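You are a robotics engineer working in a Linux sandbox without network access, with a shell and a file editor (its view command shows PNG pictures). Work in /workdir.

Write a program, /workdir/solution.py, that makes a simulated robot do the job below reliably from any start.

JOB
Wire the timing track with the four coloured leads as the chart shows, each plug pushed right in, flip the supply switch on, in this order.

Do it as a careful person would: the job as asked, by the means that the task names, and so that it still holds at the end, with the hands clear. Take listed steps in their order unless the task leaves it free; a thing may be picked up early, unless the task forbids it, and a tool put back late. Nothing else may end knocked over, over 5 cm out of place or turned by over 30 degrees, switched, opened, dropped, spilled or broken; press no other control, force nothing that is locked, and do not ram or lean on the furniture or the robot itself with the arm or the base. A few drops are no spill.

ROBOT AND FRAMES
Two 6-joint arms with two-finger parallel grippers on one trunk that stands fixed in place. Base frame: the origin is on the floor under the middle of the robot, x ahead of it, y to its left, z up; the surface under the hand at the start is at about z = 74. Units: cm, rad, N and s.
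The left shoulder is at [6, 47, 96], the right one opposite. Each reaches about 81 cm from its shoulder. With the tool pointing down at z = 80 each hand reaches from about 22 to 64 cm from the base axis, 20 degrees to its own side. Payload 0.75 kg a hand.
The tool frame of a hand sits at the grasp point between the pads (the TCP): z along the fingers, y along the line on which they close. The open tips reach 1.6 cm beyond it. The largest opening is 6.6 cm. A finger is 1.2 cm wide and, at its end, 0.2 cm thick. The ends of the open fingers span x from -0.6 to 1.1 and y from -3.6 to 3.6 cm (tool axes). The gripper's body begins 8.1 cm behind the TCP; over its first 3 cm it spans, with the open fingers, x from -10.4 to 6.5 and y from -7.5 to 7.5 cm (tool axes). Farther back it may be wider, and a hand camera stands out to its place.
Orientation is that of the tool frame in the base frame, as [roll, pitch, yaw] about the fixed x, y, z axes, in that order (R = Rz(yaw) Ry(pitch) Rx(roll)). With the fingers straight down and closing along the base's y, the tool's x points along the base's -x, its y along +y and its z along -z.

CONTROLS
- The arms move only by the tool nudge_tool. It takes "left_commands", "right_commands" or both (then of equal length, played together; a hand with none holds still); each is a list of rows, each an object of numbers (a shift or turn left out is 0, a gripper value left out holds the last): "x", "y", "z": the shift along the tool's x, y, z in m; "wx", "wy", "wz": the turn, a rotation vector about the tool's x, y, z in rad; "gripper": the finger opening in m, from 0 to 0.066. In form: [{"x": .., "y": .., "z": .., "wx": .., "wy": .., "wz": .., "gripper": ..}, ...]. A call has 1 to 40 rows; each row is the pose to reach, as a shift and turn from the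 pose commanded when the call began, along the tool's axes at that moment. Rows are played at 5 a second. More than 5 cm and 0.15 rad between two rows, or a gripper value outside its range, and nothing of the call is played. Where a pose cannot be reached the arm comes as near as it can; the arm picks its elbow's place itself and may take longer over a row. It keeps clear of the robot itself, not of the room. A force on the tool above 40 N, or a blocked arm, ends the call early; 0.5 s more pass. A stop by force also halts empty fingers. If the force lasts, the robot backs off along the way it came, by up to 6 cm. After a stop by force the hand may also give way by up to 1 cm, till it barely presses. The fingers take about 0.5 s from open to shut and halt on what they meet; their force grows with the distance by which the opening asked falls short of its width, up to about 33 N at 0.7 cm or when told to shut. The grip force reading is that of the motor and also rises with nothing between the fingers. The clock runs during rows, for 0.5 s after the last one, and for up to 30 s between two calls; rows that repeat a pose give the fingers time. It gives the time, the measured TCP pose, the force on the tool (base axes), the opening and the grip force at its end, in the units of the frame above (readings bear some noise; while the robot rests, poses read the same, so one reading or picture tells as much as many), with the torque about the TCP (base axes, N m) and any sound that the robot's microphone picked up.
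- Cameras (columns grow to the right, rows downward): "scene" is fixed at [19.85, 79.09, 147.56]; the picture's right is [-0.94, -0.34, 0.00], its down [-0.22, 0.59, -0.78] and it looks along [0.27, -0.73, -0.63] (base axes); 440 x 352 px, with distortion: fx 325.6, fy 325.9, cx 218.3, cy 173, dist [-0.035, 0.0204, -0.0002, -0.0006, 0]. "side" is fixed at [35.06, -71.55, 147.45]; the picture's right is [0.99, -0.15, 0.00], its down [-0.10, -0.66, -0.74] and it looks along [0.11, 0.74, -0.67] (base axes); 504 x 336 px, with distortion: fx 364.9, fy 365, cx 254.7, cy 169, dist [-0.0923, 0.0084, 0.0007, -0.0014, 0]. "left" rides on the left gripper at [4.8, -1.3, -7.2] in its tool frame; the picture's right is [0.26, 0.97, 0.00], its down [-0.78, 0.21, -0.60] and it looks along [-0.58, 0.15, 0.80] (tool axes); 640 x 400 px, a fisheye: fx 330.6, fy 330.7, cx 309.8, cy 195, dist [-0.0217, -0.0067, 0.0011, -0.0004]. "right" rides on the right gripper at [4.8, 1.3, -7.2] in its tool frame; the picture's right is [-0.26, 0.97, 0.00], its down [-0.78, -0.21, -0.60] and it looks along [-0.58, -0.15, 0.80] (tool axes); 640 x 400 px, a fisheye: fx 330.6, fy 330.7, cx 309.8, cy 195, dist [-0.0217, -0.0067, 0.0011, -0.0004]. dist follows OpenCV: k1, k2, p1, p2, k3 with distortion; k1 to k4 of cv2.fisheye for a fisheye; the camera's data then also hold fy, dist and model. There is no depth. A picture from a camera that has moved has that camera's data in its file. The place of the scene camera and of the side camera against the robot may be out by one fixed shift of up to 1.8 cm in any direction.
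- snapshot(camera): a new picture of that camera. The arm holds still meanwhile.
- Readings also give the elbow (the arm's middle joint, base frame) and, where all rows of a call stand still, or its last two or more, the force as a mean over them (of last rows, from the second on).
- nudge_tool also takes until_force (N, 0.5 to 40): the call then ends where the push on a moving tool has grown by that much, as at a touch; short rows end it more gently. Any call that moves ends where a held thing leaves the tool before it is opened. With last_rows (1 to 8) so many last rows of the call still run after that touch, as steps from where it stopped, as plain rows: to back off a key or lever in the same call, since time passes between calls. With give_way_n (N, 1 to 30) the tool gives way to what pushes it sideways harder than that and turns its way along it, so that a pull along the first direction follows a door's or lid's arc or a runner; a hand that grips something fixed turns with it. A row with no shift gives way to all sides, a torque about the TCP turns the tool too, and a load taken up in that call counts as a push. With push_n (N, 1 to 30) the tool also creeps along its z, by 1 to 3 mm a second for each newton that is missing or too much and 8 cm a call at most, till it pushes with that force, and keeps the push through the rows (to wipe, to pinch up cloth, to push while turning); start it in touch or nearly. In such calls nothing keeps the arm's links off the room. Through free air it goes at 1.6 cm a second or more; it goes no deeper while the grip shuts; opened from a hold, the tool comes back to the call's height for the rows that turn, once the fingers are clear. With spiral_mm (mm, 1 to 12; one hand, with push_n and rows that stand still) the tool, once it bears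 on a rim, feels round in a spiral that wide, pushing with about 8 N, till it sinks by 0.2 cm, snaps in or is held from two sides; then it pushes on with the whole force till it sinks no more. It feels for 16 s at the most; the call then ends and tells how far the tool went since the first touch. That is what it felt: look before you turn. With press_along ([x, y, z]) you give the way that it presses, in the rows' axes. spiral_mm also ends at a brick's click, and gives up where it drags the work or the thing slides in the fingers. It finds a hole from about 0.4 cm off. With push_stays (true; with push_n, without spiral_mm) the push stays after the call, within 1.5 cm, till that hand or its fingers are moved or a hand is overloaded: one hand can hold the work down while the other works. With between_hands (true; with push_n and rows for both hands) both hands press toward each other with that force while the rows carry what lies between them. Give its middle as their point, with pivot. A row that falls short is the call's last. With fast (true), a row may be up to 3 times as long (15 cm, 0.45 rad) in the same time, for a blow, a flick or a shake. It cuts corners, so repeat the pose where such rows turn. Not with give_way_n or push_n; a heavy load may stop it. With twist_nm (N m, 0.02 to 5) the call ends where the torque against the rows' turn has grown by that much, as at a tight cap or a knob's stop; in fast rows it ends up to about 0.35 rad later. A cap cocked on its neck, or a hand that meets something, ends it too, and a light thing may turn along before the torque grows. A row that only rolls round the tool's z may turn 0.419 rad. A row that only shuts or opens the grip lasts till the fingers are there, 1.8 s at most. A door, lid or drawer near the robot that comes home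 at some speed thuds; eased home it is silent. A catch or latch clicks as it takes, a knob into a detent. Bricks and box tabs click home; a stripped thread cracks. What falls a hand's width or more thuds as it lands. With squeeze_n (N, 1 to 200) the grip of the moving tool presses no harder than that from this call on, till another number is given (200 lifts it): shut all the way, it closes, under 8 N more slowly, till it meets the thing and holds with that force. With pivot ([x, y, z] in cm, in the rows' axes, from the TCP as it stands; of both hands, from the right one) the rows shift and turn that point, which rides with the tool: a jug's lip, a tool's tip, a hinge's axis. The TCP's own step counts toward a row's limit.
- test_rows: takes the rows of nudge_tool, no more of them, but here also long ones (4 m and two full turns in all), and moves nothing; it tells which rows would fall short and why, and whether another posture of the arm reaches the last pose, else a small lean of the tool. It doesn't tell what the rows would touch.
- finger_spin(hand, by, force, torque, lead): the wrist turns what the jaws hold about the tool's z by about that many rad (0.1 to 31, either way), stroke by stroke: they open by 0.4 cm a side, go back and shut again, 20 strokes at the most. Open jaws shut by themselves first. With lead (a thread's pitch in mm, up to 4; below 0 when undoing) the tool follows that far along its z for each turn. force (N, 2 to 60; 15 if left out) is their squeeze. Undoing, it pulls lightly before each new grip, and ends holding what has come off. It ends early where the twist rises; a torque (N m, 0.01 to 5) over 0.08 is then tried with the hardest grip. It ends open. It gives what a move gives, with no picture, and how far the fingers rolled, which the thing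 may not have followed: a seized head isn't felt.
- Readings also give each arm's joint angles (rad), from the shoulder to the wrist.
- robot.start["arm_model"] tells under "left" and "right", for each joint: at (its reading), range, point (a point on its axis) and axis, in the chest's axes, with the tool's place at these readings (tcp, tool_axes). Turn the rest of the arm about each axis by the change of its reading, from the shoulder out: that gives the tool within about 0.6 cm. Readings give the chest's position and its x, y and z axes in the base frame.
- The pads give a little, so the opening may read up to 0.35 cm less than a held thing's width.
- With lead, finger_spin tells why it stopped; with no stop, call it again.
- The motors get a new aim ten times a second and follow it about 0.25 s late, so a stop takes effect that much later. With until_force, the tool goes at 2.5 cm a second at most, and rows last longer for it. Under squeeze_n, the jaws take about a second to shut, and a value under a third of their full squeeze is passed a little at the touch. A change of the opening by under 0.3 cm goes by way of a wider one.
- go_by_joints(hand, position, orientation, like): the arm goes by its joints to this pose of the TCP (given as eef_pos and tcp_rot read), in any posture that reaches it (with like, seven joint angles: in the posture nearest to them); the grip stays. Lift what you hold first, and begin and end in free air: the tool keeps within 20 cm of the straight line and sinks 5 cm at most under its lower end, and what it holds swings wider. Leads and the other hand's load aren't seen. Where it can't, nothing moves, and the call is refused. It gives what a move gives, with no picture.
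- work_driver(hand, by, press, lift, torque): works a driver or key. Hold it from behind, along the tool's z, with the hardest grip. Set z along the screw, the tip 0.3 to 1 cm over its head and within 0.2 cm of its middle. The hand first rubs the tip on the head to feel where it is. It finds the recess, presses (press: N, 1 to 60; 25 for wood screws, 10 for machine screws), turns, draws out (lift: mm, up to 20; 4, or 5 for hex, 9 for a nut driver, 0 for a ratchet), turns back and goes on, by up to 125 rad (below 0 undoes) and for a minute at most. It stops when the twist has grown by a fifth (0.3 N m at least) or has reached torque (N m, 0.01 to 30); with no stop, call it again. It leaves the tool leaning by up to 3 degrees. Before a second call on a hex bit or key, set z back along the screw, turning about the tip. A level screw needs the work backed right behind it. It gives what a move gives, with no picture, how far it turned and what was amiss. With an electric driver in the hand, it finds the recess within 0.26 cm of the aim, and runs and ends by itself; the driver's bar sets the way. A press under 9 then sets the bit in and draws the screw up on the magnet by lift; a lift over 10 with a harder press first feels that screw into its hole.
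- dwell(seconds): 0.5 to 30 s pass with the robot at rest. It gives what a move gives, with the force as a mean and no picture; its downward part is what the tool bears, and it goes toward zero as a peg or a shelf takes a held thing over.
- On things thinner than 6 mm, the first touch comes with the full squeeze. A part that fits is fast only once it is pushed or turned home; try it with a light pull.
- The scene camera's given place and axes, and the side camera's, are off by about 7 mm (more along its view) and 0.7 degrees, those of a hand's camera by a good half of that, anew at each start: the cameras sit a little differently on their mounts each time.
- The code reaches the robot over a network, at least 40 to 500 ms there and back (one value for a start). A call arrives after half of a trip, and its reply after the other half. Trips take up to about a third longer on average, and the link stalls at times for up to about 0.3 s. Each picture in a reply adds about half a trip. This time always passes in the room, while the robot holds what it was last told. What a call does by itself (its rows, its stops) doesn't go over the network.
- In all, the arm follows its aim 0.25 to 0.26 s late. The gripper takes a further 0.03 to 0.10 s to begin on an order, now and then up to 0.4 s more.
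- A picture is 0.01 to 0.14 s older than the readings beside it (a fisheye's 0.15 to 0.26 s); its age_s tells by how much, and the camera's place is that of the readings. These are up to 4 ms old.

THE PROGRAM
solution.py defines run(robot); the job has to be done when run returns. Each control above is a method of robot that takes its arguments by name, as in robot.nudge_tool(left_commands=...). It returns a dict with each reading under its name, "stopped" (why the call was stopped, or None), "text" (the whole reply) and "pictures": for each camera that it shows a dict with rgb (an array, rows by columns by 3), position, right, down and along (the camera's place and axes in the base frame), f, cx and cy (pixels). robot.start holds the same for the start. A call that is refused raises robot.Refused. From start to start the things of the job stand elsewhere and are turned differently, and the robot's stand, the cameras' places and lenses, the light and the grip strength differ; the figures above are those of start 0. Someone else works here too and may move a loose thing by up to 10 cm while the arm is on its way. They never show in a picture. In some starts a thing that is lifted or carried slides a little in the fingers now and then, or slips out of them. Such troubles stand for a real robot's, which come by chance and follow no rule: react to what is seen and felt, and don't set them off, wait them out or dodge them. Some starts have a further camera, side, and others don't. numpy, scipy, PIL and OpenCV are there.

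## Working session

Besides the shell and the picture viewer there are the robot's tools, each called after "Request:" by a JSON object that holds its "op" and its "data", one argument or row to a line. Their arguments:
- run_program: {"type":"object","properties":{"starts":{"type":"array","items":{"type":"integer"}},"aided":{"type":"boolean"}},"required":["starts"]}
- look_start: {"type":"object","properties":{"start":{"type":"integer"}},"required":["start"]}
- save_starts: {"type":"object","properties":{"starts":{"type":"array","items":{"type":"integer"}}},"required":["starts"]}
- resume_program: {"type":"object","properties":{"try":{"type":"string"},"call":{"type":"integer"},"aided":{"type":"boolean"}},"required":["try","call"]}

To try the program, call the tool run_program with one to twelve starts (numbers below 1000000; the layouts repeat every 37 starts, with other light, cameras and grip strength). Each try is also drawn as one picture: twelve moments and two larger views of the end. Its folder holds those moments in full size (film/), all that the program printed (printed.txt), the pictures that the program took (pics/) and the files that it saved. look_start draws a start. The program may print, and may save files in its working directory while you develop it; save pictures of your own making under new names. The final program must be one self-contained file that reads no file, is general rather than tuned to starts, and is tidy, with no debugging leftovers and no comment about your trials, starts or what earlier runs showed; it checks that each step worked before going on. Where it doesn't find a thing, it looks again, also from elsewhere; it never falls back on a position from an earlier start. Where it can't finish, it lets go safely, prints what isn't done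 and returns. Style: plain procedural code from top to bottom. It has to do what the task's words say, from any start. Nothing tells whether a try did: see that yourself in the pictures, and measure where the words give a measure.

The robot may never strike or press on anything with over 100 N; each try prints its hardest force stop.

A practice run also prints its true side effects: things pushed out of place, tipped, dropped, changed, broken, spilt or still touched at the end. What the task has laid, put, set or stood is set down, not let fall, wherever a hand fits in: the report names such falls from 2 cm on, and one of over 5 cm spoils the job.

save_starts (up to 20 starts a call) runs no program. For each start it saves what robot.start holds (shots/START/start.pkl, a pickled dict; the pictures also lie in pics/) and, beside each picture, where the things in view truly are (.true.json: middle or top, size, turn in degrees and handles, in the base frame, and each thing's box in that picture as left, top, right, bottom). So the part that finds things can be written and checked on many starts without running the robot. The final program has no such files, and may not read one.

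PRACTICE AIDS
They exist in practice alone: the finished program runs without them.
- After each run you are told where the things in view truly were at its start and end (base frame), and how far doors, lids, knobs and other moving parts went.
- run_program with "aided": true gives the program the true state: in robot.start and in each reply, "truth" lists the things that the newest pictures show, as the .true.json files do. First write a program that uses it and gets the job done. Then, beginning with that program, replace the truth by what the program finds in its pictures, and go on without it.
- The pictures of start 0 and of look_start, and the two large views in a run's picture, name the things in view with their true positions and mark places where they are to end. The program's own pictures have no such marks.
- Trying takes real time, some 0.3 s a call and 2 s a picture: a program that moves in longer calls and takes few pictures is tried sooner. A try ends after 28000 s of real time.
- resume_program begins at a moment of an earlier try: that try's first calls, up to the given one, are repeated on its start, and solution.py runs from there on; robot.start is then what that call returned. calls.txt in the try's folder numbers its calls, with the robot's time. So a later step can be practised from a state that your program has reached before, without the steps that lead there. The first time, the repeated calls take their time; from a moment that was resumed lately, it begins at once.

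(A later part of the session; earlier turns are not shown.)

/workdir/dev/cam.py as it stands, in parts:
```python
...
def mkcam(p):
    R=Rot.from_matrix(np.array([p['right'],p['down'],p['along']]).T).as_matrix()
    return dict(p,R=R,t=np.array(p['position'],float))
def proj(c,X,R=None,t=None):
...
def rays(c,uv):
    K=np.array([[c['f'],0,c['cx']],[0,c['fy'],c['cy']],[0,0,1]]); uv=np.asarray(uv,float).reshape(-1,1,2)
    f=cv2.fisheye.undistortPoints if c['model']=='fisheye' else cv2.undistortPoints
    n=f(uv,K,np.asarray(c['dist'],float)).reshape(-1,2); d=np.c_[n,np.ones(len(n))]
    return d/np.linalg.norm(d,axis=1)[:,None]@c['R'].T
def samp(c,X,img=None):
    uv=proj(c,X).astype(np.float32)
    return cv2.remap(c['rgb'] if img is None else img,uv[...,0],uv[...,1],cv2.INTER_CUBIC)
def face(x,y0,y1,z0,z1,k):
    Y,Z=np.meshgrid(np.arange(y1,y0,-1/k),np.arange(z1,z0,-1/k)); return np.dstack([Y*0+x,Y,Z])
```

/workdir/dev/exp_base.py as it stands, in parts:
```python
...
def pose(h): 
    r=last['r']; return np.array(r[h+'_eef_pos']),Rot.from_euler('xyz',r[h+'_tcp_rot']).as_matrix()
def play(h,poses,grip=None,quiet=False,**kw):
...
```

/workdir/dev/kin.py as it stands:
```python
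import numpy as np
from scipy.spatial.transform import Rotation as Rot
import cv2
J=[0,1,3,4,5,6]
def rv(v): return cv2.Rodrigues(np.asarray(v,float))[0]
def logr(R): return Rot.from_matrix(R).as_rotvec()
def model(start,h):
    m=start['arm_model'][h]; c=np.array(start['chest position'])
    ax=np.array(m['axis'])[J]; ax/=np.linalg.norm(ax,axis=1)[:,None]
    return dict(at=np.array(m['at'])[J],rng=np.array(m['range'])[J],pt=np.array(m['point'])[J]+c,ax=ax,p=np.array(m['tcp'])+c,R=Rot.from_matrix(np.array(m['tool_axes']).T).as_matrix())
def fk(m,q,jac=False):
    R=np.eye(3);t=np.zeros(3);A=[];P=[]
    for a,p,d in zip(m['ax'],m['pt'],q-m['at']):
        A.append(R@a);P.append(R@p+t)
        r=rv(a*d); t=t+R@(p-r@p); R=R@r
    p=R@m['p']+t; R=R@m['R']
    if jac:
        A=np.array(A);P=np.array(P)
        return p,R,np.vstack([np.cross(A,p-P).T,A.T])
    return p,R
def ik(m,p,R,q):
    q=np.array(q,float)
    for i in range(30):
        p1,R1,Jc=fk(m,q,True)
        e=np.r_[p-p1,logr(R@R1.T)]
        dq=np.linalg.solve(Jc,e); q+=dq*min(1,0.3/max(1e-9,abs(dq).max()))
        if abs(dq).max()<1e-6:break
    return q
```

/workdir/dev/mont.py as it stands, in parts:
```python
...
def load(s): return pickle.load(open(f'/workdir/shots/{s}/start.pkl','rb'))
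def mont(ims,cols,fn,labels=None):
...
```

View /workdir/view/a.png

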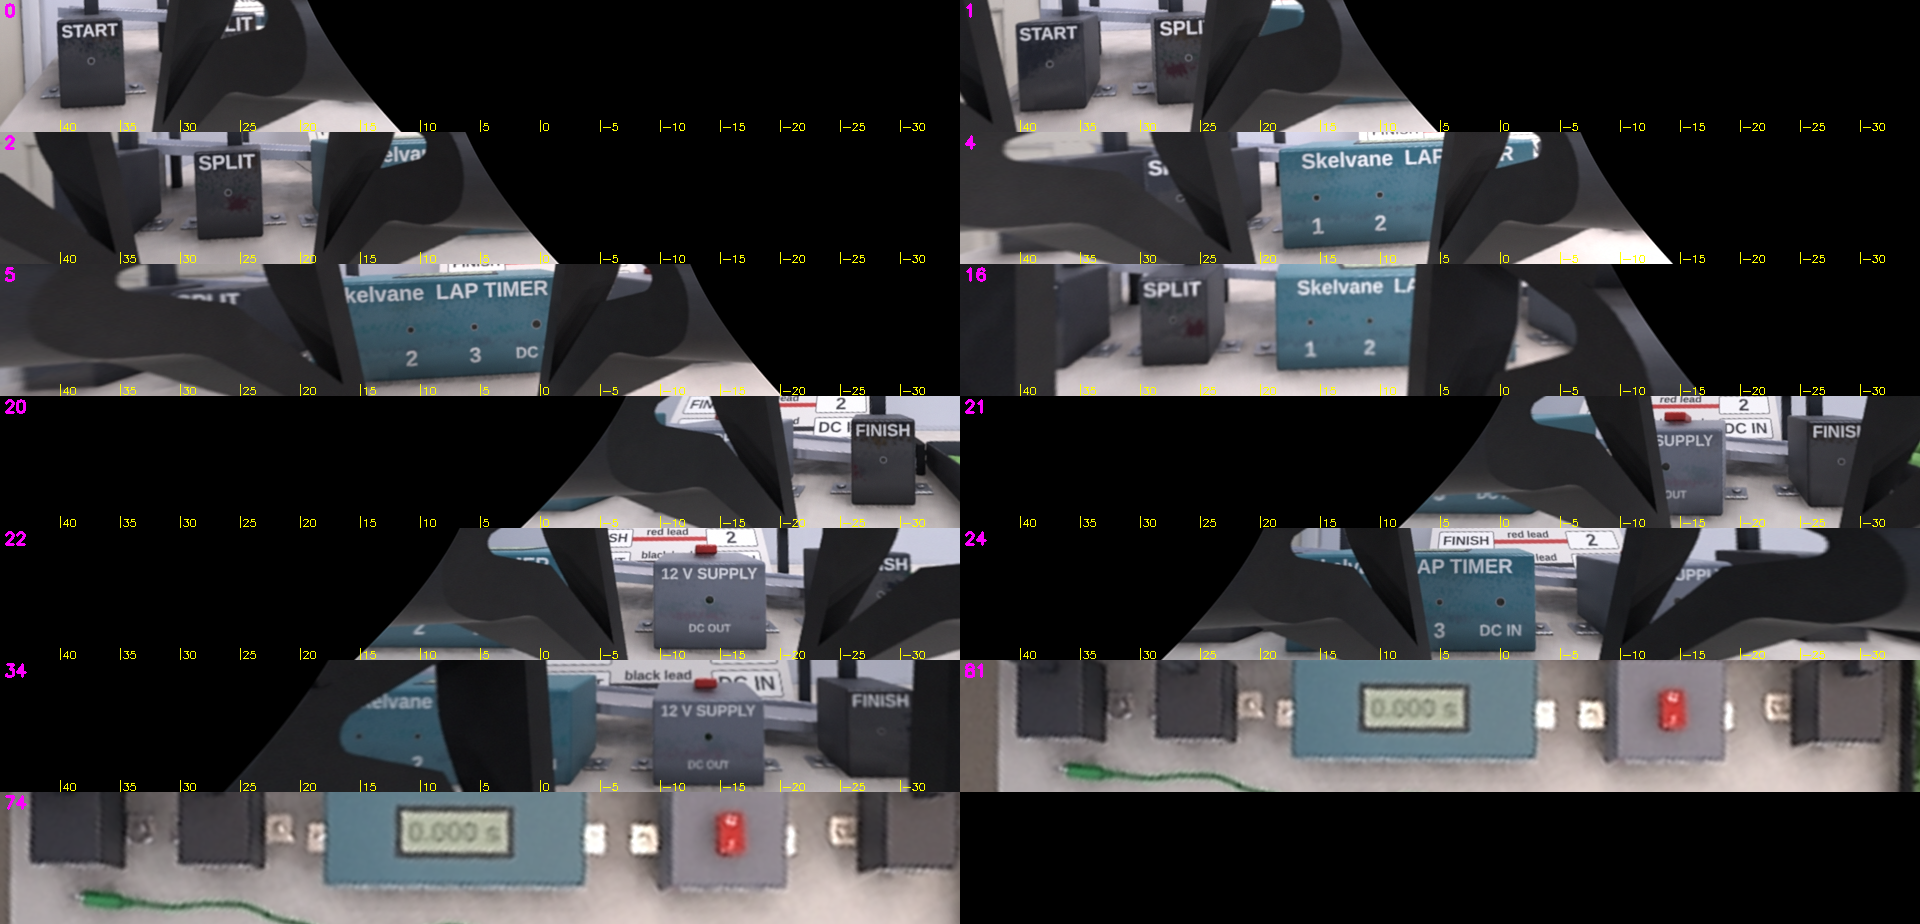

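```bash
cd /workdir/dev; cat > ba.py <<'E'
from cam import *; from mont import *
from scipy.optimize import least_squares
from scipy.sparse import lil_matrix
L=[l for l in pickle.load(open('../runs/007_start0/log.pkl','rb')) if l[0]=='snap' and l[4]=='rig']
C=[mkcam(l[2]['pictures'][l[1]]) for l in L]
for c,l in zip(C,L): c['R0']=c['R'].copy(); c['t0']=c['t'].copy(); c['g']=c['rgb'][...,0].astype(np.float32); c['h']=l[1]
# finger masks
for h in ('left','right'):
    mx=np.max([c['rgb'].max(2) for c in C if c['h']==h],0); m=cv2.erode((mx>120).astype(np.uint8),np.ones((7,7)))
    for c in C:
        if c['h']==h: c['m']=m.astype(np.float32)
XF=np.array([56.5,56.5,55,55,56.5])
# (face, ref, y,z at x=56 rectification)
seeds=[(0,0,[(37.4,77.9),(39,80.4),(37.5,80.4),(36,80.4)]),(1,2,[(26,78),(27.6,80.4),(26,80.4),(24.5,80.4)]),
(2,4,[(15.3,77.5),(10,77.8),(15.2,75.2),(10,75.4),(15.8,80.5),(14,80.6),(12,80.7),(10,80.7)]),
(2,24,[(5.05,76.8),(0,76.8),(5,74.5),(1,74.5),(-1,74.5),(5,79.8),(3,79.8),(1.5,79.8),(0,79.8)]),
(3,22,[(-14.1,77),(-10.8,79.2),(-12.6,79.2),(-15,79.2),(-17.2,79.2),(-13.2,74.6),(-15,74.6)]),
(4,20,[(-28.6,77.6),(-27,80.1),(-28.6,80.1),(-30.1,80.1)])]
LM=[]
for f,ref,pts in seeds:
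    for y,z in pts: LM.append(dict(f=f,ref=ref,uv=proj(C[ref],[56,y,z])))
SOCK=[0,4,8,9,16,17,25,32]
def place(l):
    c=C[l['ref']]; d=rays(c,l['uv'])[0]; return c['t']+d*(XF[l['f']]-c['t'][0])/d[0]
def grid(X,r,k):
    a=np.arange(r,-r-1,-1)/k; Y,Z=np.meshgrid(a,a); return np.dstack([Y*0,Y,Z])+X
for it,(k,r,s,th) in enumerate([(12,11,16,0.8),(16,13,8,0.8),(25,18,6,0.85),(25,18,4,0.88)]):
    obs=[];P=np.array([place(l) for l in LM])
    for j,l in enumerate(LM):
        rr=r if (j not in SOCK or it<1) else int(r*0.6)
        T=cv2.GaussianBlur(samp(C[l['ref']],grid(P[j],rr,k),C[l['ref']]['g']),(0,0),0.7)
        for i,c in enumerate(C):
            if (P[j]-c['t'])[0]/np.linalg.norm(P[j]-c['t'])<0.6: continue
            G=grid(P[j],rr+s,k); I=samp(c,G,c['g']); M=samp(c,G,c['m'])
            if M.mean()<0.3: continue
            n=cv2.matchTemplate(I,T,cv2.TM_CCOEFF_NORMED); v,u=np.unravel_index(n.argmax(),n.shape)
            if n.max()<th or min(u,v)==0 or max(u,v)==2*s or M[v:v+2*rr+1,u:u+2*rr+1].min()<0.5: continue
            pk=lambda a,b,c:0.5*(a-c)/(a-2*b+c)
            du=u-s+pk(*n[v,u-1:u+2]); dv=v-s+pk(*n[v-1:v+2,u])
            obs.append((i,j,*proj(c,P[j]-np.array([0,du,dv])/k)))
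    O=np.array(obs); ci=O[:,0].astype(int); lj=O[:,1].astype(int); N=len(C)
    def unpack(x):
        cp=x[:6*N].reshape(N,6); xf=x[6*N:6*N+5]; yz=x[6*N+5:].reshape(-1,2)
        return cp,xf,np.c_[xf[[l['f'] for l in LM]],yz]
    def res(x):
        cp,xf,P=unpack(x); out=np.zeros((len(O),2))
        for i,c in enumerate(C):
            m=ci==i
            if m.any(): out[m]=proj(c,P[lj[m]],rv(cp[i,3:])@c['R0'],c['t0']+cp[i,:3])-O[m,2:]
        e=out/0.2; n=np.linalg.norm(e,axis=1,keepdims=True)+1e-9; cc=[10,4,2,2][it]; e=e/n*cc*np.sqrt(np.log1p((n/cc)**2))
        return np.r_[e.ravel(),(cp/[1,1,1,.06,.06,.06]).ravel(),(P[8,2]-P[17,2])*300,(P[25,1]+13)*100]
    x0=np.r_[np.ravel([np.r_[c['t']-c['t0'],logr(c['R']@c['R0'].T)] for c in C]),XF,P[:,1:].ravel()]
    sol=least_squares(res,x0,max_nfev=25,x_scale='jac'); cp,XF,P=unpack(sol.x)
    for c,p in zip(C,cp): c['R']=rv(p[3:])@c['R0']; c['t']=c['t0']+p[:3]
    print(it,len(O),np.median(abs(sol.fun[:2*len(O)]))*0.2,XF)
print(P[SOCK])
for i,(c,p) in enumerate(zip(C,cp)): print(i,c['h'][0],(ci==i).sum(),c['t0'].round(0),p[:3].round(2),np.degrees(p[3:]).round(1)); c['n']=(ci==i).sum()
pickle.dump((C,XF,P),open('ba.pkl','wb'))
E
time python3 ba.py
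```

```text
0 206 0.16460294573756254 [55.877 56.899 54.944 55.456 57.661]
1 263 0.02997850830002551 [56.11  56.058 54.56  54.627 56.173]
2 267 0.02443685083567056 [56.001 56.041 54.569 54.653 56.202]
3 259 0.023430628446269974 [55.777 56.033 54.567 54.663 56.218]
[[ 55.777  37.368  77.923]
 [ 56.033  25.986  77.946]
 [ 54.567  14.782  77.886]
 [ 54.567   9.988  77.941]
 [ 54.567   5.276  77.908]
 [ 54.567   0.581  77.886]
 [ 54.663 -13.001  77.895]
 [ 56.218 -27.274  77.75 ]]
0 l 4 [38. 36. 83.] [-0.05 -0.1  -0.11] [ 2.4 -0.1 -0.4]
1 l 7 [38. 30. 83.] [ 0.08  0.19 -0.12] [ 2.3  0.  -1.1]
2 l 4 [38. 23. 83.] [ 0.2  0.2 -0.1] [ 2.3  0.4 -1.2]
3 l 7 [38. 16. 83.] [0.26 0.38 0.02] [ 2.   1.  -1.8]
4 l 8 [38. 10. 83.] [0.27 0.34 0.09] [ 2.   1.4 -1.8]
5 l 12 [38.  4. 83.] [0.36 0.39 0.17] [ 2.   1.9 -2.1]
6 l 5 [44.  4. 85.] [0.16 0.36 0.24] [ 0.6  2.3 -3.7]
7 l 8 [44. 10. 83.] [0.12 0.29 0.2 ] [ 0.5  2.  -3.1]
8 l 3 [44. 15. 84.] [0.03 0.13 0.13] [ 0.4  1.6 -2.4]
9 l 3 [44. 22. 84.] [-0.02 -0.01 -0.17] [ 0.8  0.5 -2.2]
10 l 2 [44. 29. 84.] [-0.14 -0.33 -0.14] [ 0.6  0.5 -1. ]
11 l 4 [44. 36. 84.] [-0.34 -0.17 -0.08] [ 0.3  0.5 -2.3]
12 l 4 [37. 37. 92.] [-0.35 -0.23 -0.18] [ 0.7  0.9 -2.3]
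13 l 6 [36. 23. 92.] [-0.1   0.18 -0.09] [ 1.1  1.3 -2.6]
14 l 8 [37. 10. 92.] [0.17 0.34 0.07] [ 1.3  2.1 -2.9]
15 l 14 [27.  4. 88.] [0.4  0.22 0.15] [ 0.8  1.9 -3. ]
16 l 10 [27. 15. 87.] [0.21 0.15 0.02] [ 0.7  1.5 -2.7]
17 l 7 [27. 29. 88.] [-0.04 -0.19 -0.05] [ 0.4  1.1 -2.2]
18 l 10 [38. 23. 88.] [0.1  0.08 0.  ] [ 0.   0.3 -3. ]
19 l 10 [40.  5. 89.] [0.09 0.41 0.1 ] [ 1.1  3.6 -3. ]
20 r 4 [ 38. -26.  83.] [-0.1  0.6  0.3] [0.4 0.2 2.2]
21 r 5 [ 38. -19.  83.] [-0.15  0.59  0.11] [ 0.5 -0.9  1.7]
22 r 7 [ 38. -12.  83.] [-0.21  0.45  0.14] [ 0.5 -1.1  1.5]
23 r 2 [38. -5. 83.] [-0.1   0.42  0.28] [ 0.3 -0.9  0.8]
24 r 8 [38.  1. 83.] [-0.35  0.23  0.03] [ 0.5 -2.1  0.8]
25 r 6 [44.  1. 85.] [-0.31  0.03 -0.2 ] [-0.3 -2.6 -0.2]
26 r 1 [43. -5. 83.] [0.11 0.13 0.16] [-0.1 -0.4  0.4]
27 r 7 [ 43. -12.  84.] [-0.18  0.34 -0.11] [-0.2 -1.9  0.9]
28 r 1 [ 43. -18.  84.] [-0.03  0.43  0.15] [ 0.4 -0.3  1. ]
29 r 4 [ 43. -26.  84.] [-0.01  0.56 -0.02] [-0.4 -1.   1.3]
30 r 7 [ 36. -27.  92.] [ 0.21  0.51 -0.11] [-0.1 -1.4  1.3]
31 r 12 [ 36. -12.  92.] [-0.03  0.32 -0.12] [ 0.2 -1.9  1. ]
32 r 12 [36.  1. 92.] [-0.28  0.1  -0.19] [ 0.4 -2.5  0.4]
33 r 15 [27.  1. 86.] [-0.08 -0.03 -0.18] [ 0.4 -2.2  0.7]
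34 r 10 [ 27. -11.  87.] [ 0.1   0.23 -0.07] [ 0.3 -1.6  1.2]
35 r 4 [ 27. -26.  87.] [ 0.34  0.33 -0.11] [-0.  -1.3  1.6]
36 r 8 [ 37. -23.  88.] [-0.    0.69 -0.08] [-0.4 -1.2  0.9]
37 r 10 [39. -5. 88.] [-0.3   0.18 -0.11] [-0.  -2.7  0.7]
real	0m19.458s
user	0m25.396s
sys	0m0.327s
```

```bash
cd /workdir/dev; cat > mosaic.py <<'E'
from cam import *; from mont import *
C,XF,P=pickle.load(open('ba.pkl','rb'))
k=40; out=[]
for f,(y0,y1) in enumerate([(34,41),(22.5,29.5),(-3.5,19),(-18,-8),(-31,-24)]):
    G=face(XF[f],y0,y1,73,82,k); A=0;W=1e-9
    for c in C:
        if c['n']<4: continue
        D=G-c['t']; d=np.linalg.norm(D,axis=2); w=(D[...,0]/d)**6*(20/d)**4*(samp(c,G,c['m'])>0.9)
        A=A+samp(c,G)*w[...,None]; W=W+w[...,None]
    out.append((A/W,y0,y1))
pickle.dump(out,open('mosaic.pkl','wb'))
ims=[]
for im,y0,y1 in out:
    im=im.astype(np.uint8).copy()
    for y in range(int(np.ceil(y0)),int(y1)+1): u=int((y1-y)*k); cv2.line(im,(u,350),(u,360),(255,0,0)); cv2.putText(im,str(y),(u+2,358),0,0.35,(255,0,0))
    for z in range(74,82): v=(82-z)*k; cv2.line(im,(0,v),(8,v),(255,0,0))
    ims.append(im)
mont([np.hstack([ims[0],ims[1],ims[3],ims[4]]),ims[2]],1,'../view/a.png')
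E
python3 mosaic.py; python3 -c "
import PIL;from PIL import ImageFont,features;print(PIL.__version__,features.check('freetype2'),ImageFont.load_default(20))"; fc-list | head -3
```

```text
12.3.0 True <PIL.ImageFont.FreeTypeFont object at 0x7fc444f69940>bash: fc-list: command not found
```

View /workdir/view/a.png

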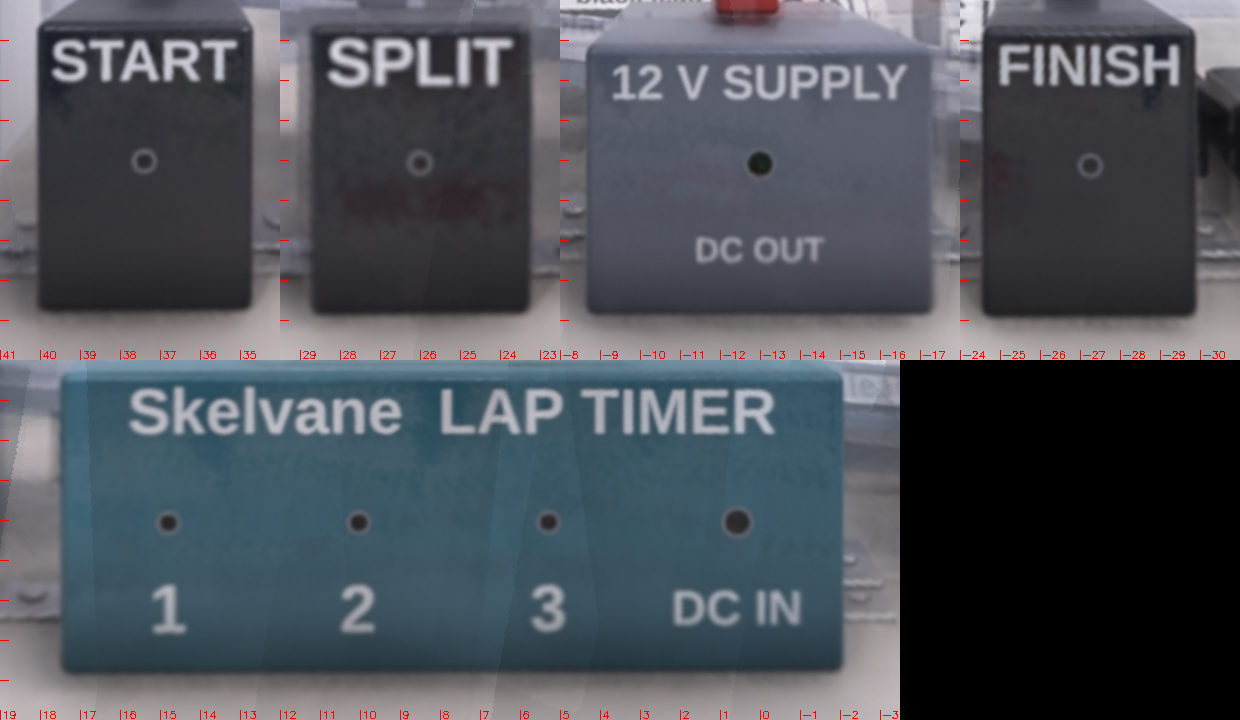

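```bash
cd /workdir/dev; cat > font.py <<'E'
from cam import *; from mont import *
from scipy.optimize import least_squares
M=pickle.load(open('mosaic.pkl','rb')); k=40
ADV=dict(zip("ACDEFHILMNOPRSTUVY123 kelvan",[722,722,722,667,611,722,278,611,833,722,778,667,722,667,611,722,667,667,556,556,556,278,556,556,278,556,556,611]))
ADV={c:round(a/688*40) for c,a in ADV.items()}
G={'S':"32,31 27,36 19,37 11,36 7,29 12,23 27,18 33,11 28,4 19,3 10,4 5,9",'T':"3,37 33,37|18,37 18,2",'A':"5,2 21,38 37,2|12,13 30,13",
'R':"8,2 8,37 27,37 34,32 34,24 27,18 8,18|24,18 35,2",'P':"8,2 8,37 25,37 32,32 32,23 25,17 8,17",'L':"8,38 8,3 32,3",'I':"8,2 8,38",'F':"8,2 8,37 31,37|8,18 30,18",
'N':"8,2 8,38 34,2 34,38",'H':"8,2 8,38|34,2 34,38|8,20 34,20",'1':"6,30 18,37 18,3|6,3 28,3",'2':"6,31 11,37 20,37 26,30 22,21 9,10 6,3 28,3",
'3':"6,32 11,37 21,37 25,30 22,23 15,20 23,18 26,11 22,4 11,3 5,9",'V':"5,38 19,2 34,38",'U':"8,38 8,12 13,4 21,3 29,4 34,12 34,38",'Y':"6,38 19,19 33,38|19,19 19,2",
'D':"8,3 8,37 24,37 33,31 36,20 33,9 24,3 8,3",'C':"36,30 30,36 22,37 11,33 6,20 11,7 22,3 30,4 36,10",'O':"22,37 11,33 6,20 11,7 22,3 34,7 39,20 34,33 22,37",
'M':"8,2 9,38 24,4 40,38 41,2",'E':"33,37 8,37 8,3 34,3|8,20 31,20",'k':"8,40 8,2|26,29 10,14|17,17 27,2",'e':"6,16 26,16 23,26 16,28 9,25 6,15 9,5 16,2 25,6",'l':"8,40 8,2",'v':"5,29 16,3 27,29",
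'a':"7,24 15,28 23,25 25,17 27,3|24,16 10,15 6,8 11,3 22,8",'n':"8,29 8,2|9,22 19,28 26,25 28,18 28,2"}
G={c:[np.array([p.split(',') for p in s.split()],float) for s in g.split('|')] for c,g in G.items()}
KERN={'TA':-4.3,'LY':-5.3}
LAB=[(0,'START',39.75,79.97,1.02),(1,'SPLIT',28.35,79.87,1.15),(2,'Skelvane',15.8,80.17,1.1),(2,'LAP',8.08,80.17,1.1),(2,'TIMER',4.5,80.17,1.1),(2,'1',15.27,75.2,1.15),(2,'2',10.52,75.2,1.15),(2,'3',5.75,75.2,1.15),(2,'DC IN',2.25,75.37,.85),(3,'12 V SUPPLY',-9.27,79.5,.83),(3,'DC OUT',-11.35,75.45,.6),(4,'FINISH',-24.92,79.87,.98)]
def lay(t):
    x=0;o=[]
    for i,c in enumerate(t):
        if c!=' ': o.append((c,x))
        x+=ADV[c]+KERN.get(t[i:i+2],0)
    return o,x
def dist(g,P):
    d=np.full(len(P),99.)
    for s in g:
        for a,b in zip(s[:-1],s[1:]):
            t=np.clip((P-a)@(b-a)/((b-a)@(b-a)+1e-9),0,1); d=np.minimum(d,np.linalg.norm(P-a-t[:,None]*(b-a),axis=1))
    return d
ink=lambda d:1/(1+np.exp((d-3.8)/1.0))
data=[]
for f,t,y,z,h in LAB:
    im,y0,y1=M[f]; w=lay(t)[1]*h/40
    u0,u1,v0,v1=int((y1-y-0.08)*k),int((y1-y+w+0.08)*k),int((82-z-h-0.13)*k),int((82-z+0.2)*k)
    I=im[v0:v1,u0:u1,0]; lo,hi=np.percentile(I,[20,97]); U,V=np.meshgrid(np.arange(u0,u1),np.arange(v0,v1))
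    data.append((np.c_[y1-U.ravel()/k,82-V.ravel()/k],((I-lo)/(hi-lo)).ravel(),I.shape))
par=[np.array(l[2:]) for l in LAB]
def uv(i,p): P=data[i][0]; return np.c_[p[0]-P[:,0],P[:,1]-p[1]]*40/p[2]
def rend(i,p): P=uv(i,p); return ink(np.min([dist(G[c],P-[x,0]) for c,x in lay(LAB[i][1])[0]],0))
for it in range(3):
    for i in range(len(LAB)):
        ks=[q for q in KERN if q in LAB[i][1]]
        def r(p):
            for q in ks: KERN[q]=p[3]
            return rend(i,p)-data[i][1]
        s=least_squares(r,np.r_[par[i],[KERN[q] for q in ks]],max_nfev=15); r(s.x); par[i]=s.x[:3]
        for q in ks: KERN[q]=round(KERN[q])
    if it==2: break
    for c in G:
        Ps=[];Is=[]
        for i in range(len(LAB)):
            l=lay(LAB[i][1])[0]; P=uv(i,par[i]); D=np.array([dist(G[cc],P-[x,0]) for cc,x in l])
            for j,(cc,x) in enumerate(l):
                if cc==c: m=(D.argmin(0)==j)&(D[j]<8); Ps.append(P[m]-[x,0]); Is.append(data[i][1][m])
        Ps=np.vstack(Ps);Is=np.concatenate(Is); x0=np.vstack(G[c]).ravel(); sp=np.cumsum([len(s) for s in G[c]])[:-1]
        s=least_squares(lambda x:np.r_[ink(dist(np.split(x.reshape(-1,2),sp),Ps))-Is,(x-x0)*0.1],x0,max_nfev=15)
        G[c]=np.split(np.round(s.x).reshape(-1,2),sp)
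for c in sorted(G): print(f'    "{c}": ({ADV[c]}, "'+'|'.join(' '.join('%d,%d'%tuple(p) for p in s) for s in G[c])+'"),')
print(KERN)
for l,p in zip(LAB,par): print(l[:2],p, p[0]-lay(l[1])[1]*p[2]/80)
# sockets
for f,y,z in [(0,37.37,77.95),(1,26,77.95),(2,14.8,77.92),(2,10.02,77.92),(2,5.3,77.92),(2,.57,77.92),(3,-13,77.9),(4,-27.27,77.85)]:
    im,y0,y1=M[f]; u,v=int((y1-y)*k),int((82-z)*k); U,V=np.meshgrid(np.arange(u-24,u+25),np.arange(v-24,v+25)); I=im[V,U,0].ravel()
    def r(p,full=False):
        d=np.hypot(y1-U/k-p[0],82-V/k-p[1]).ravel(); B=np.maximum(0,1-abs(np.minimum(d,.5)[:,None]-np.arange(0,.501,.025))/.025); c=np.linalg.lstsq(B,I,rcond=None)[0]
        return c if full else B@c-I
    s=least_squares(r,[y,z]); print(f,s.x,r(s.x,True).astype(int))
mont([np.clip(np.vstack([rend(i,par[i]).reshape(data[i][2]),data[i][1].reshape(data[i][2])]),0,1)*255 for i in range(len(LAB))],4,'../view/a.png')
E
time python3 font.py
```

```text
    "1": (32, "8,32 18,37 17,3|8,3 26,3"),
    "2": (32, "6,32 12,37 21,37 26,32 24,24 8,9 5,3 26,3"),
    "3": (32, "6,32 11,37 21,37 26,30 21,23 15,21 22,19 26,12 23,5 13,3 6,8"),
    "A": (42, "6,3 21,39 36,3|12,14 30,13"),
    "C": (42, "35,31 31,36 21,37 10,34 6,20 10,7 21,2 31,5 35,10"),
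    "D": (42, "9,2 8,37 24,36 33,31 36,18 32,7 20,3 7,7"),
    "E": (39, "32,37 8,36 8,3 33,3|8,20 30,20"),
    "F": (36, "8,3 8,36 30,37|8,18 29,18"),
    "H": (42, "8,3 8,37|34,2 34,37|7,21 35,21"),
    "I": (16, "8,3 8,37"),
    "L": (36, "8,37 8,3 30,3"),
    "M": (48, "7,3 9,38 24,4 39,38 41,3"),
    "N": (42, "7,3 8,38 33,2 34,37"),
    "O": (45, "31,37 9,33 6,19 10,7 22,2 34,6 40,19 35,33 16,39"),
    "P": (39, "8,3 8,37 26,36 33,32 32,22 26,17 8,17"),
    "R": (42, "8,3 8,36 26,37 34,33 35,26 29,19 8,18|24,18 35,2"),
    "S": (39, "31,33 26,37 16,37 10,35 7,29 10,24 31,17 33,11 30,5 22,2 13,3 6,8"),
    "T": (36, "4,37 31,37|18,37 18,3"),
    "U": (42, "8,37 8,11 12,5 21,2 29,5 34,10 34,37"),
    "V": (39, "6,37 20,1 34,37"),
    "Y": (39, "6,38 19,17 32,38|20,19 19,3"),
    "a": (32, "8,25 16,29 24,25 26,4 29,3|24,17 7,14 6,5 13,2 24,8"),
    "e": (32, "6,16 27,17 23,26 16,28 9,25 5,16 9,5 17,2 24,5"),
    "k": (32, "8,38 7,3|24,27 9,12|17,17 26,3"),
    "l": (16, "8,38 8,3"),
    "n": (36, "8,28 8,3|9,23 19,28 26,27 28,21 28,3"),
    "v": (32, "5,27 16,1 27,28"),
{'TA': -5, 'LY': -6}
(0, 'START') [39.752 79.999  0.985] 37.41318488887846
(1, 'SPLIT') [28.339 79.896  1.121] 26.012992503664027
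(2, 'Skelvane') [15.819 80.18   1.098] 12.37326419735858
(2, 'LAP') [ 8.066 80.187  1.083] 6.481279445343055
(2, 'TIMER') [ 4.496 80.184  1.083] 2.0463970048453595
(2, '1') [15.277 75.213  1.177] 14.806163353326191
(2, '2') [10.507 75.239  1.121] 10.058298981787603
(2, '3') [ 5.753 75.236  1.135] 5.298973903621336
(2, 'DC IN') [ 2.235 75.401  0.835] 0.5854119554569206
(3, '12 V SUPPLY') [-9.262 79.545  0.82 ] -12.982859087642991
(3, 'DC OUT') [-11.349  75.475   0.586] -12.982581721566051
(4, 'FINISH') [-24.902  79.896   0.971] -27.219825757153615
0 [37.403 77.977] [43 43 44 44 46 49 56 66 77 87 90 89 82 72 63 57 54 53 53 52 53]
1 [26.015 77.933] [44 46 46 48 52 57 64 72 79 84 86 85 80 74 67 61 57 55 54 53 54]
2 [14.801 77.936] [38 38 38 39 40 44 51 61 72 81 86 86 82 76 70 65 62 61 61 60 61]
2 [10.041 77.942] [40 41 40 40 41 43 48 58 69 80 86 86 81 74 67 64 62 61 61 61 61]
2 [ 5.297 77.951] [42 42 42 41 41 44 50 60 70 79 84 83 79 72 67 63 60 59 59 59 59]
2 [ 0.573 77.957] [45 45 45 44 44 44 44 45 45 48 53 62 72 81 86 85 79 73 67 64 61]
3 [-12.992  77.919] [30 31 31 30 28 27 27 26 28 31 39 51 66 79 88 91 90 87 85 84 83]
4 [-27.248  77.867] [46 46 46 46 46 49 54 63 73 81 85 83 77 68 61 56 54 53 53 53 54]
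real	0m23.068s
user	0m40.837s
sys	0m0.170s
```

View /workdir/view/a.png

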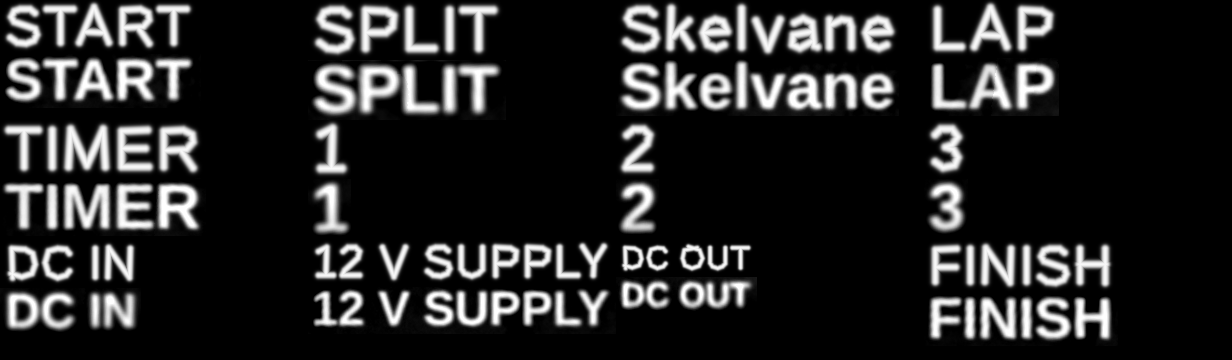

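```bash
cd /workdir/dev; python3 -c "
from cam import *; from mont import *
L=[l for l in pickle.load(open('../runs/007_start0/log.pkl','rb')) if l[0]=='snap' and l[4]=='fing']
ims=[]
for i in (0,2,6,9):
  l=L[i]; im=l[2]['pictures'][l[1]]['rgb'][::-1,::-1]; im=(255*(im/255.)**0.55).astype(np.uint8)[:320]
  im=cv2.resize(im,None,fx=1.5,fy=1.5,interpolation=cv2.INTER_CUBIC); ims.append(im); print(l[3][l[1]+'_gripper_width'])
mont(ims,2,'../view/a.png')
"
```

```text
6.58
3.51
6.6
2.03
```

View /workdir/view/a.png

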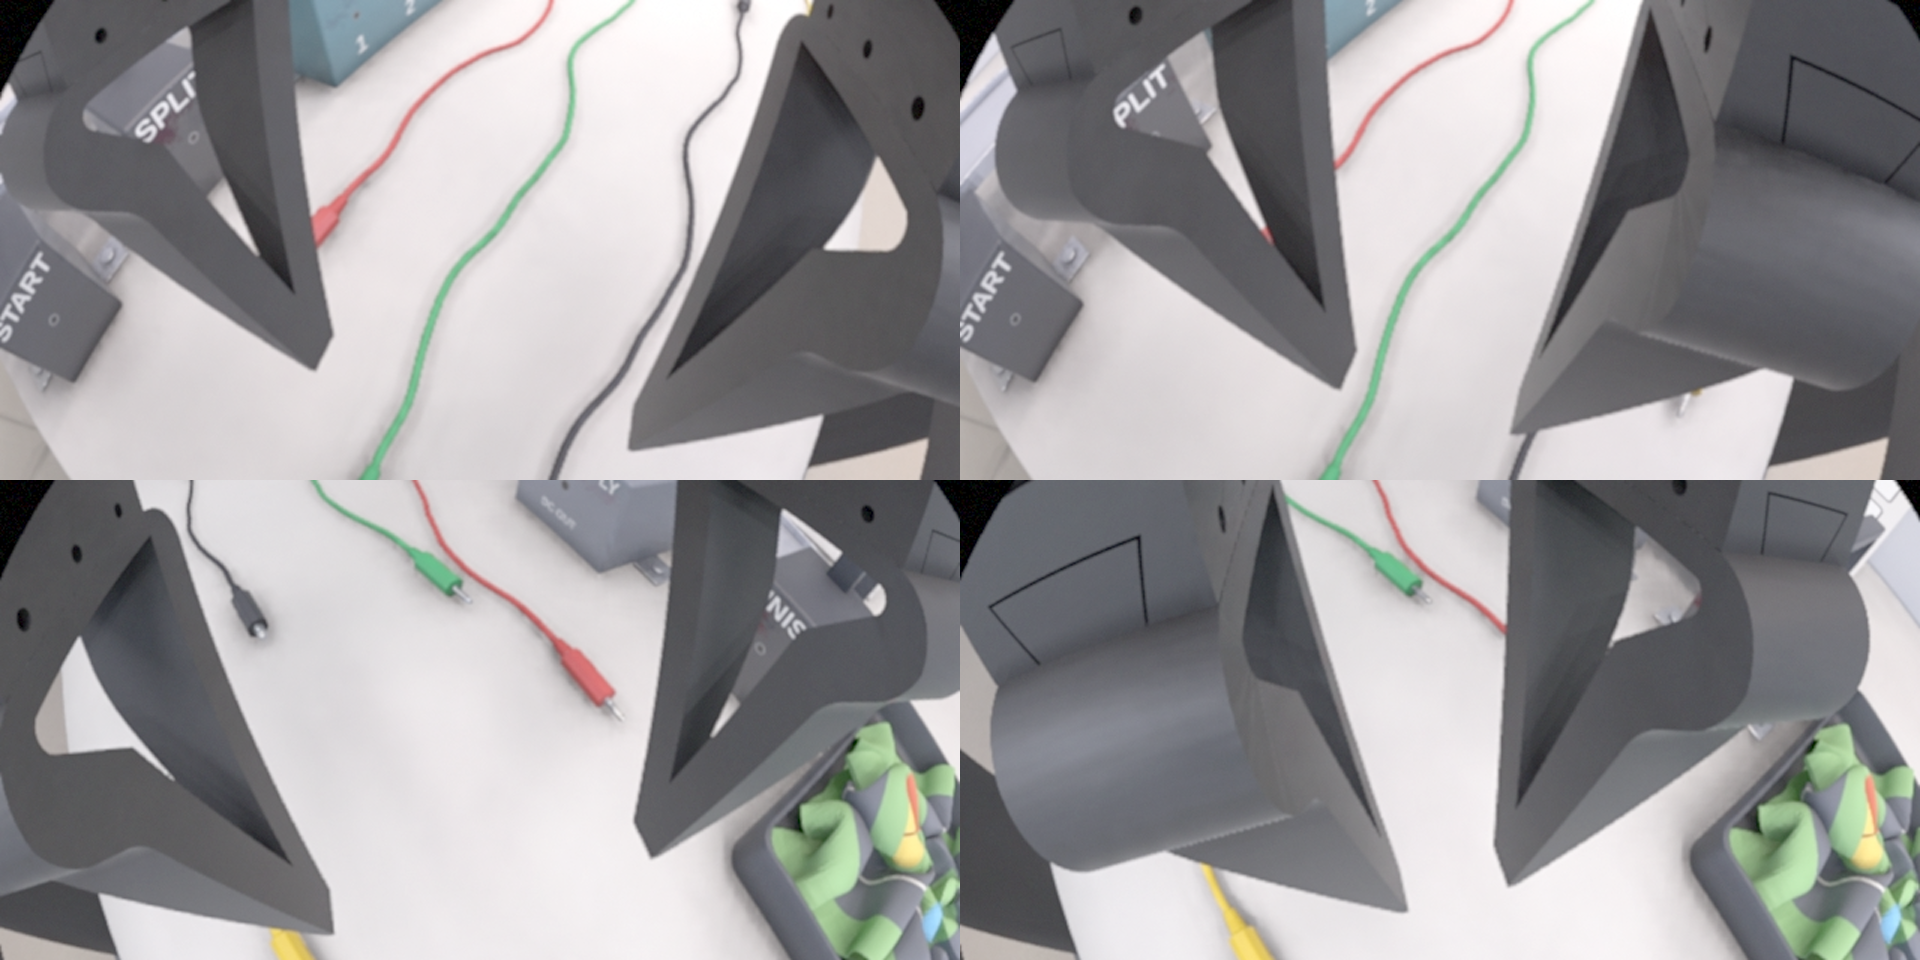

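```bash
cd /workdir/dev; cat > fing.py <<'E'
from cam import *; from mont import *
from scipy.optimize import least_squares
L=[l for l in pickle.load(open('../runs/007_start0/log.pkl','rb')) if l[0]=='snap' and l[4]=='fing']
def toolcam(l):
    h=l[1]; c=mkcam(l[2]['pictures'][h]); s=1 if h=='left' else -1
    R=Rot.from_euler('xyz',l[3][h+'_tcp_rot']).as_matrix(); p=np.array(l[3][h+'_eef_pos'])
    return dict(c,R=R.T@c['R'],t=R.T@(c['t']-p),w=l[3][h+'_gripper_width'])
for h in('left','right'):
  cs=[toolcam(('',h,load(s),load(s))) for s in range(37)]
  print(np.mean([c['t'] for c in cs],0),np.std([c['t'] for c in cs],0),np.mean([c['R'] for c in cs],0).T.round(4),np.std([c['R'] for c in cs],0).max(), [(min(c[k] for c in cs),max(c[k] for c in cs)) for k in ('f','cx','cy')])
C=[dict(toolcam(('',l[1],load(0),load(0))),rgb=l[2]['pictures'][l[1]]['rgb'],w=l[3][l[1]+'_gripper_width']) for l in L]
N=['front','rear','notch','knee','ik','top','h1','h2']
O=[(0,1,0,0,dict(front=(333,337),rear=(318,369),notch=(294,293),knee=(133,214),ik=(166,146),h1=(100,35))),
(0,-1,0,0,dict(front=(635,408),rear=(629,450),notch=(667,378),knee=(803,352),ik=(823,251),top=(803,43),h1=(917,108),h2=(867,48))),
(2,1,960,0,dict(front=(1357,350),rear=(1342,388),notch=(1324,310),knee=(1167,228),ik=(1211,148),h1=(1135,15))),
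(2,-1,960,0,dict(rear=(1511,433),notch=(1545,350),knee=(1610,322),ik=(1630,211),top=(1650,10))),
(6,1,0,480,dict(front=(329,890),rear=(333,934),notch=(292,863),knee=(137,847),ik=(133,748),top=(151,537),h1=(24,619),h2=(77,553))),
(6,-1,0,480,dict(front=(635,822),rear=(651,857),notch=(671,779),knee=(838,703),ik=(808,629),h1=(867,514))),
(9,1,960,480,dict(rear=(1408,911),knee=(1319,801),ik=(1296,689),notch=(1381,837))),
(9,-1,960,480,dict(front=(1494,846),rear=(1508,886),notch=(1518,807),knee=(1643,731),ik=(1609,647),h1=(1679,487)))]
def cp(x,i): d=x[6*(i//6):][:6]; return rv(d[3:])@C[i]['R'],C[i]['t']+d[:3]
def res(x):
    P=x[12:].reshape(-1,2); o=[]
    for i,s,ox,oy,D in O:
        for n,(u,v) in D.items():
            p=P[N.index(n)]; o+=list((proj(C[i],[p[0],s*C[i]['w']/2,p[1]],*cp(x,i))-[639-((u-ox+.5)/1.5-.5),399-((v-oy+.5)/1.5-.5)])*(0.3 if n=='knee' else 1.4))
    return np.r_[o,x[:12]/([.3,.3,.3,.005,.005,.005]*2),(P[0,0]+P[1,0])*100,(P[0,1]+P[1,1]-3.2)*100]
s=least_squares(res,np.r_[np.zeros(12),-.6,1.6,.6,1.6,0,0,1.5,-2,.5,-2,-2,-4,0,-6,-1,-6]); print(s.x[:12].reshape(2,6),dict(zip(N,s.x[12:].reshape(-1,2))),np.std(s.fun))
pickle.dump([dict(C[i],R=cp(s.x,i)[0],t=cp(s.x,i)[1]) for i in range(12)],open('fing.pkl','wb'))
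ims=[]
for i,sg in((0,1),(2,1),(6,1),(9,-1)):
    c=dict(C[i]); c['R'],c['t']=cp(s.x,i); X,Z=np.meshgrid(np.arange(-4,4,1/50),np.arange(-8,2,1/50))
    im=(255*(samp(c,np.dstack([X,X*0+sg*c['w']/2,Z]))/255.)**.5).astype(np.uint8); im[::50,::5]=im[::5,::50]=(255,0,0); ims.append(im)
mont(ims,4,'../view/a.png')
E
python3 fing.py
```

```text
[ 4.843 -1.276 -7.213] [0.03  0.035 0.021] [[ 0.256  0.967 -0.   ]
 [-0.776  0.206 -0.597]
 [-0.577  0.153  0.802]] 0.0011649261901394284 [(330.6, 330.6), (309.8, 309.8), (195.0, 195.0)]
[ 4.811  1.274 -7.228] [0.051 0.056 0.033] [[-0.256  0.967 -0.   ]
 [-0.776 -0.205 -0.597]
 [-0.577 -0.152  0.802]] 0.0012088530219581102 [(330.6, 330.6), (309.8, 309.8), (195.0, 195.0)]
[[-0.59   0.175  0.022  0.027 -0.008  0.023]
 [-0.719 -0.48   0.02  -0.01   0.005 -0.014]] {'front': array([-0.456,  1.585]), 'rear': array([0.457, 1.615]), 'notch': array([ 0.089, -0.638]), 'knee': array([ 2.064, -4.45 ]), 'ik': array([ 1.291, -4.787]), 'top': array([-0.817, -5.811]), 'h1': array([ 1.56 , -6.345]), 'h2': array([ 0.501, -6.358])} 7.118308251327957
```

View /workdir/view/a.png

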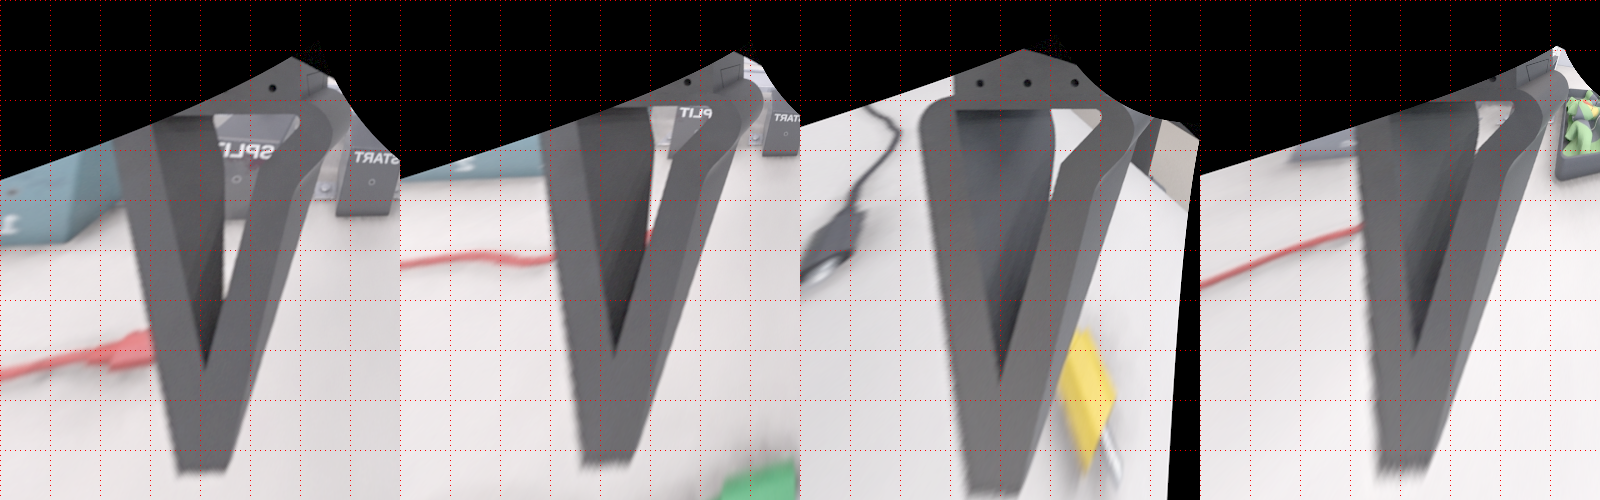

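```bash
cd /workdir/dev; python3 - <<'E'
s=open('fing.py').read()
s=s.replace("P=x[12:].reshape(-1,2)","P=x[12:].reshape(-1,3)").replace("[p[0],s*C[i]['w']/2,p[1]]","[p[0],s*(C[i]['w']/2+p[2]),p[1]]").replace("-.6,1.6,.6,1.6,0,0,1.5,-2,.5,-2,-2,-4,0,-6,-1,-6","-.6,1.6,0,.6,1.6,0,0,0,0,1.5,-2,0,.5,-2,0,-2,-4,0,0,-6,0,-1,-6,0").replace("s.x[12:].reshape(-1,2)","s.x[12:].reshape(-1,3)").replace("X*0+sg*c['w']/2","sg*(c['w']/2+pl[0]+pl[1]*Z)").replace("ims=[]","ims=[];P=s.x[12:].reshape(-1,3);pl=np.polyfit(P[:,1],P[:,2],1)[::-1];print(pl)").replace("for h in('left','right'):","for h in():")
open('fing.py','w').write(s)
E
python3 fing.py
```

```text
[[-0.661 -0.249  0.089  0.001 -0.006 -0.001]
 [-0.712 -0.326  0.046 -0.002  0.003 -0.008]] {'front': array([-0.449,  1.576, -0.03 ]), 'rear': array([ 0.45 ,  1.624, -0.022]), 'notch': array([-0.157, -0.243,  0.151]), 'knee': array([ 1.643, -3.899,  0.493]), 'ik': array([ 0.645, -4.235,  0.565]), 'top': array([-2.033, -5.408,  0.641]), 'h1': array([ 0.882, -6.1  ,  0.665]), 'h2': array([-0.131, -6.141,  0.558])} 1.7819588286917112
[ 0.128 -0.087]
```

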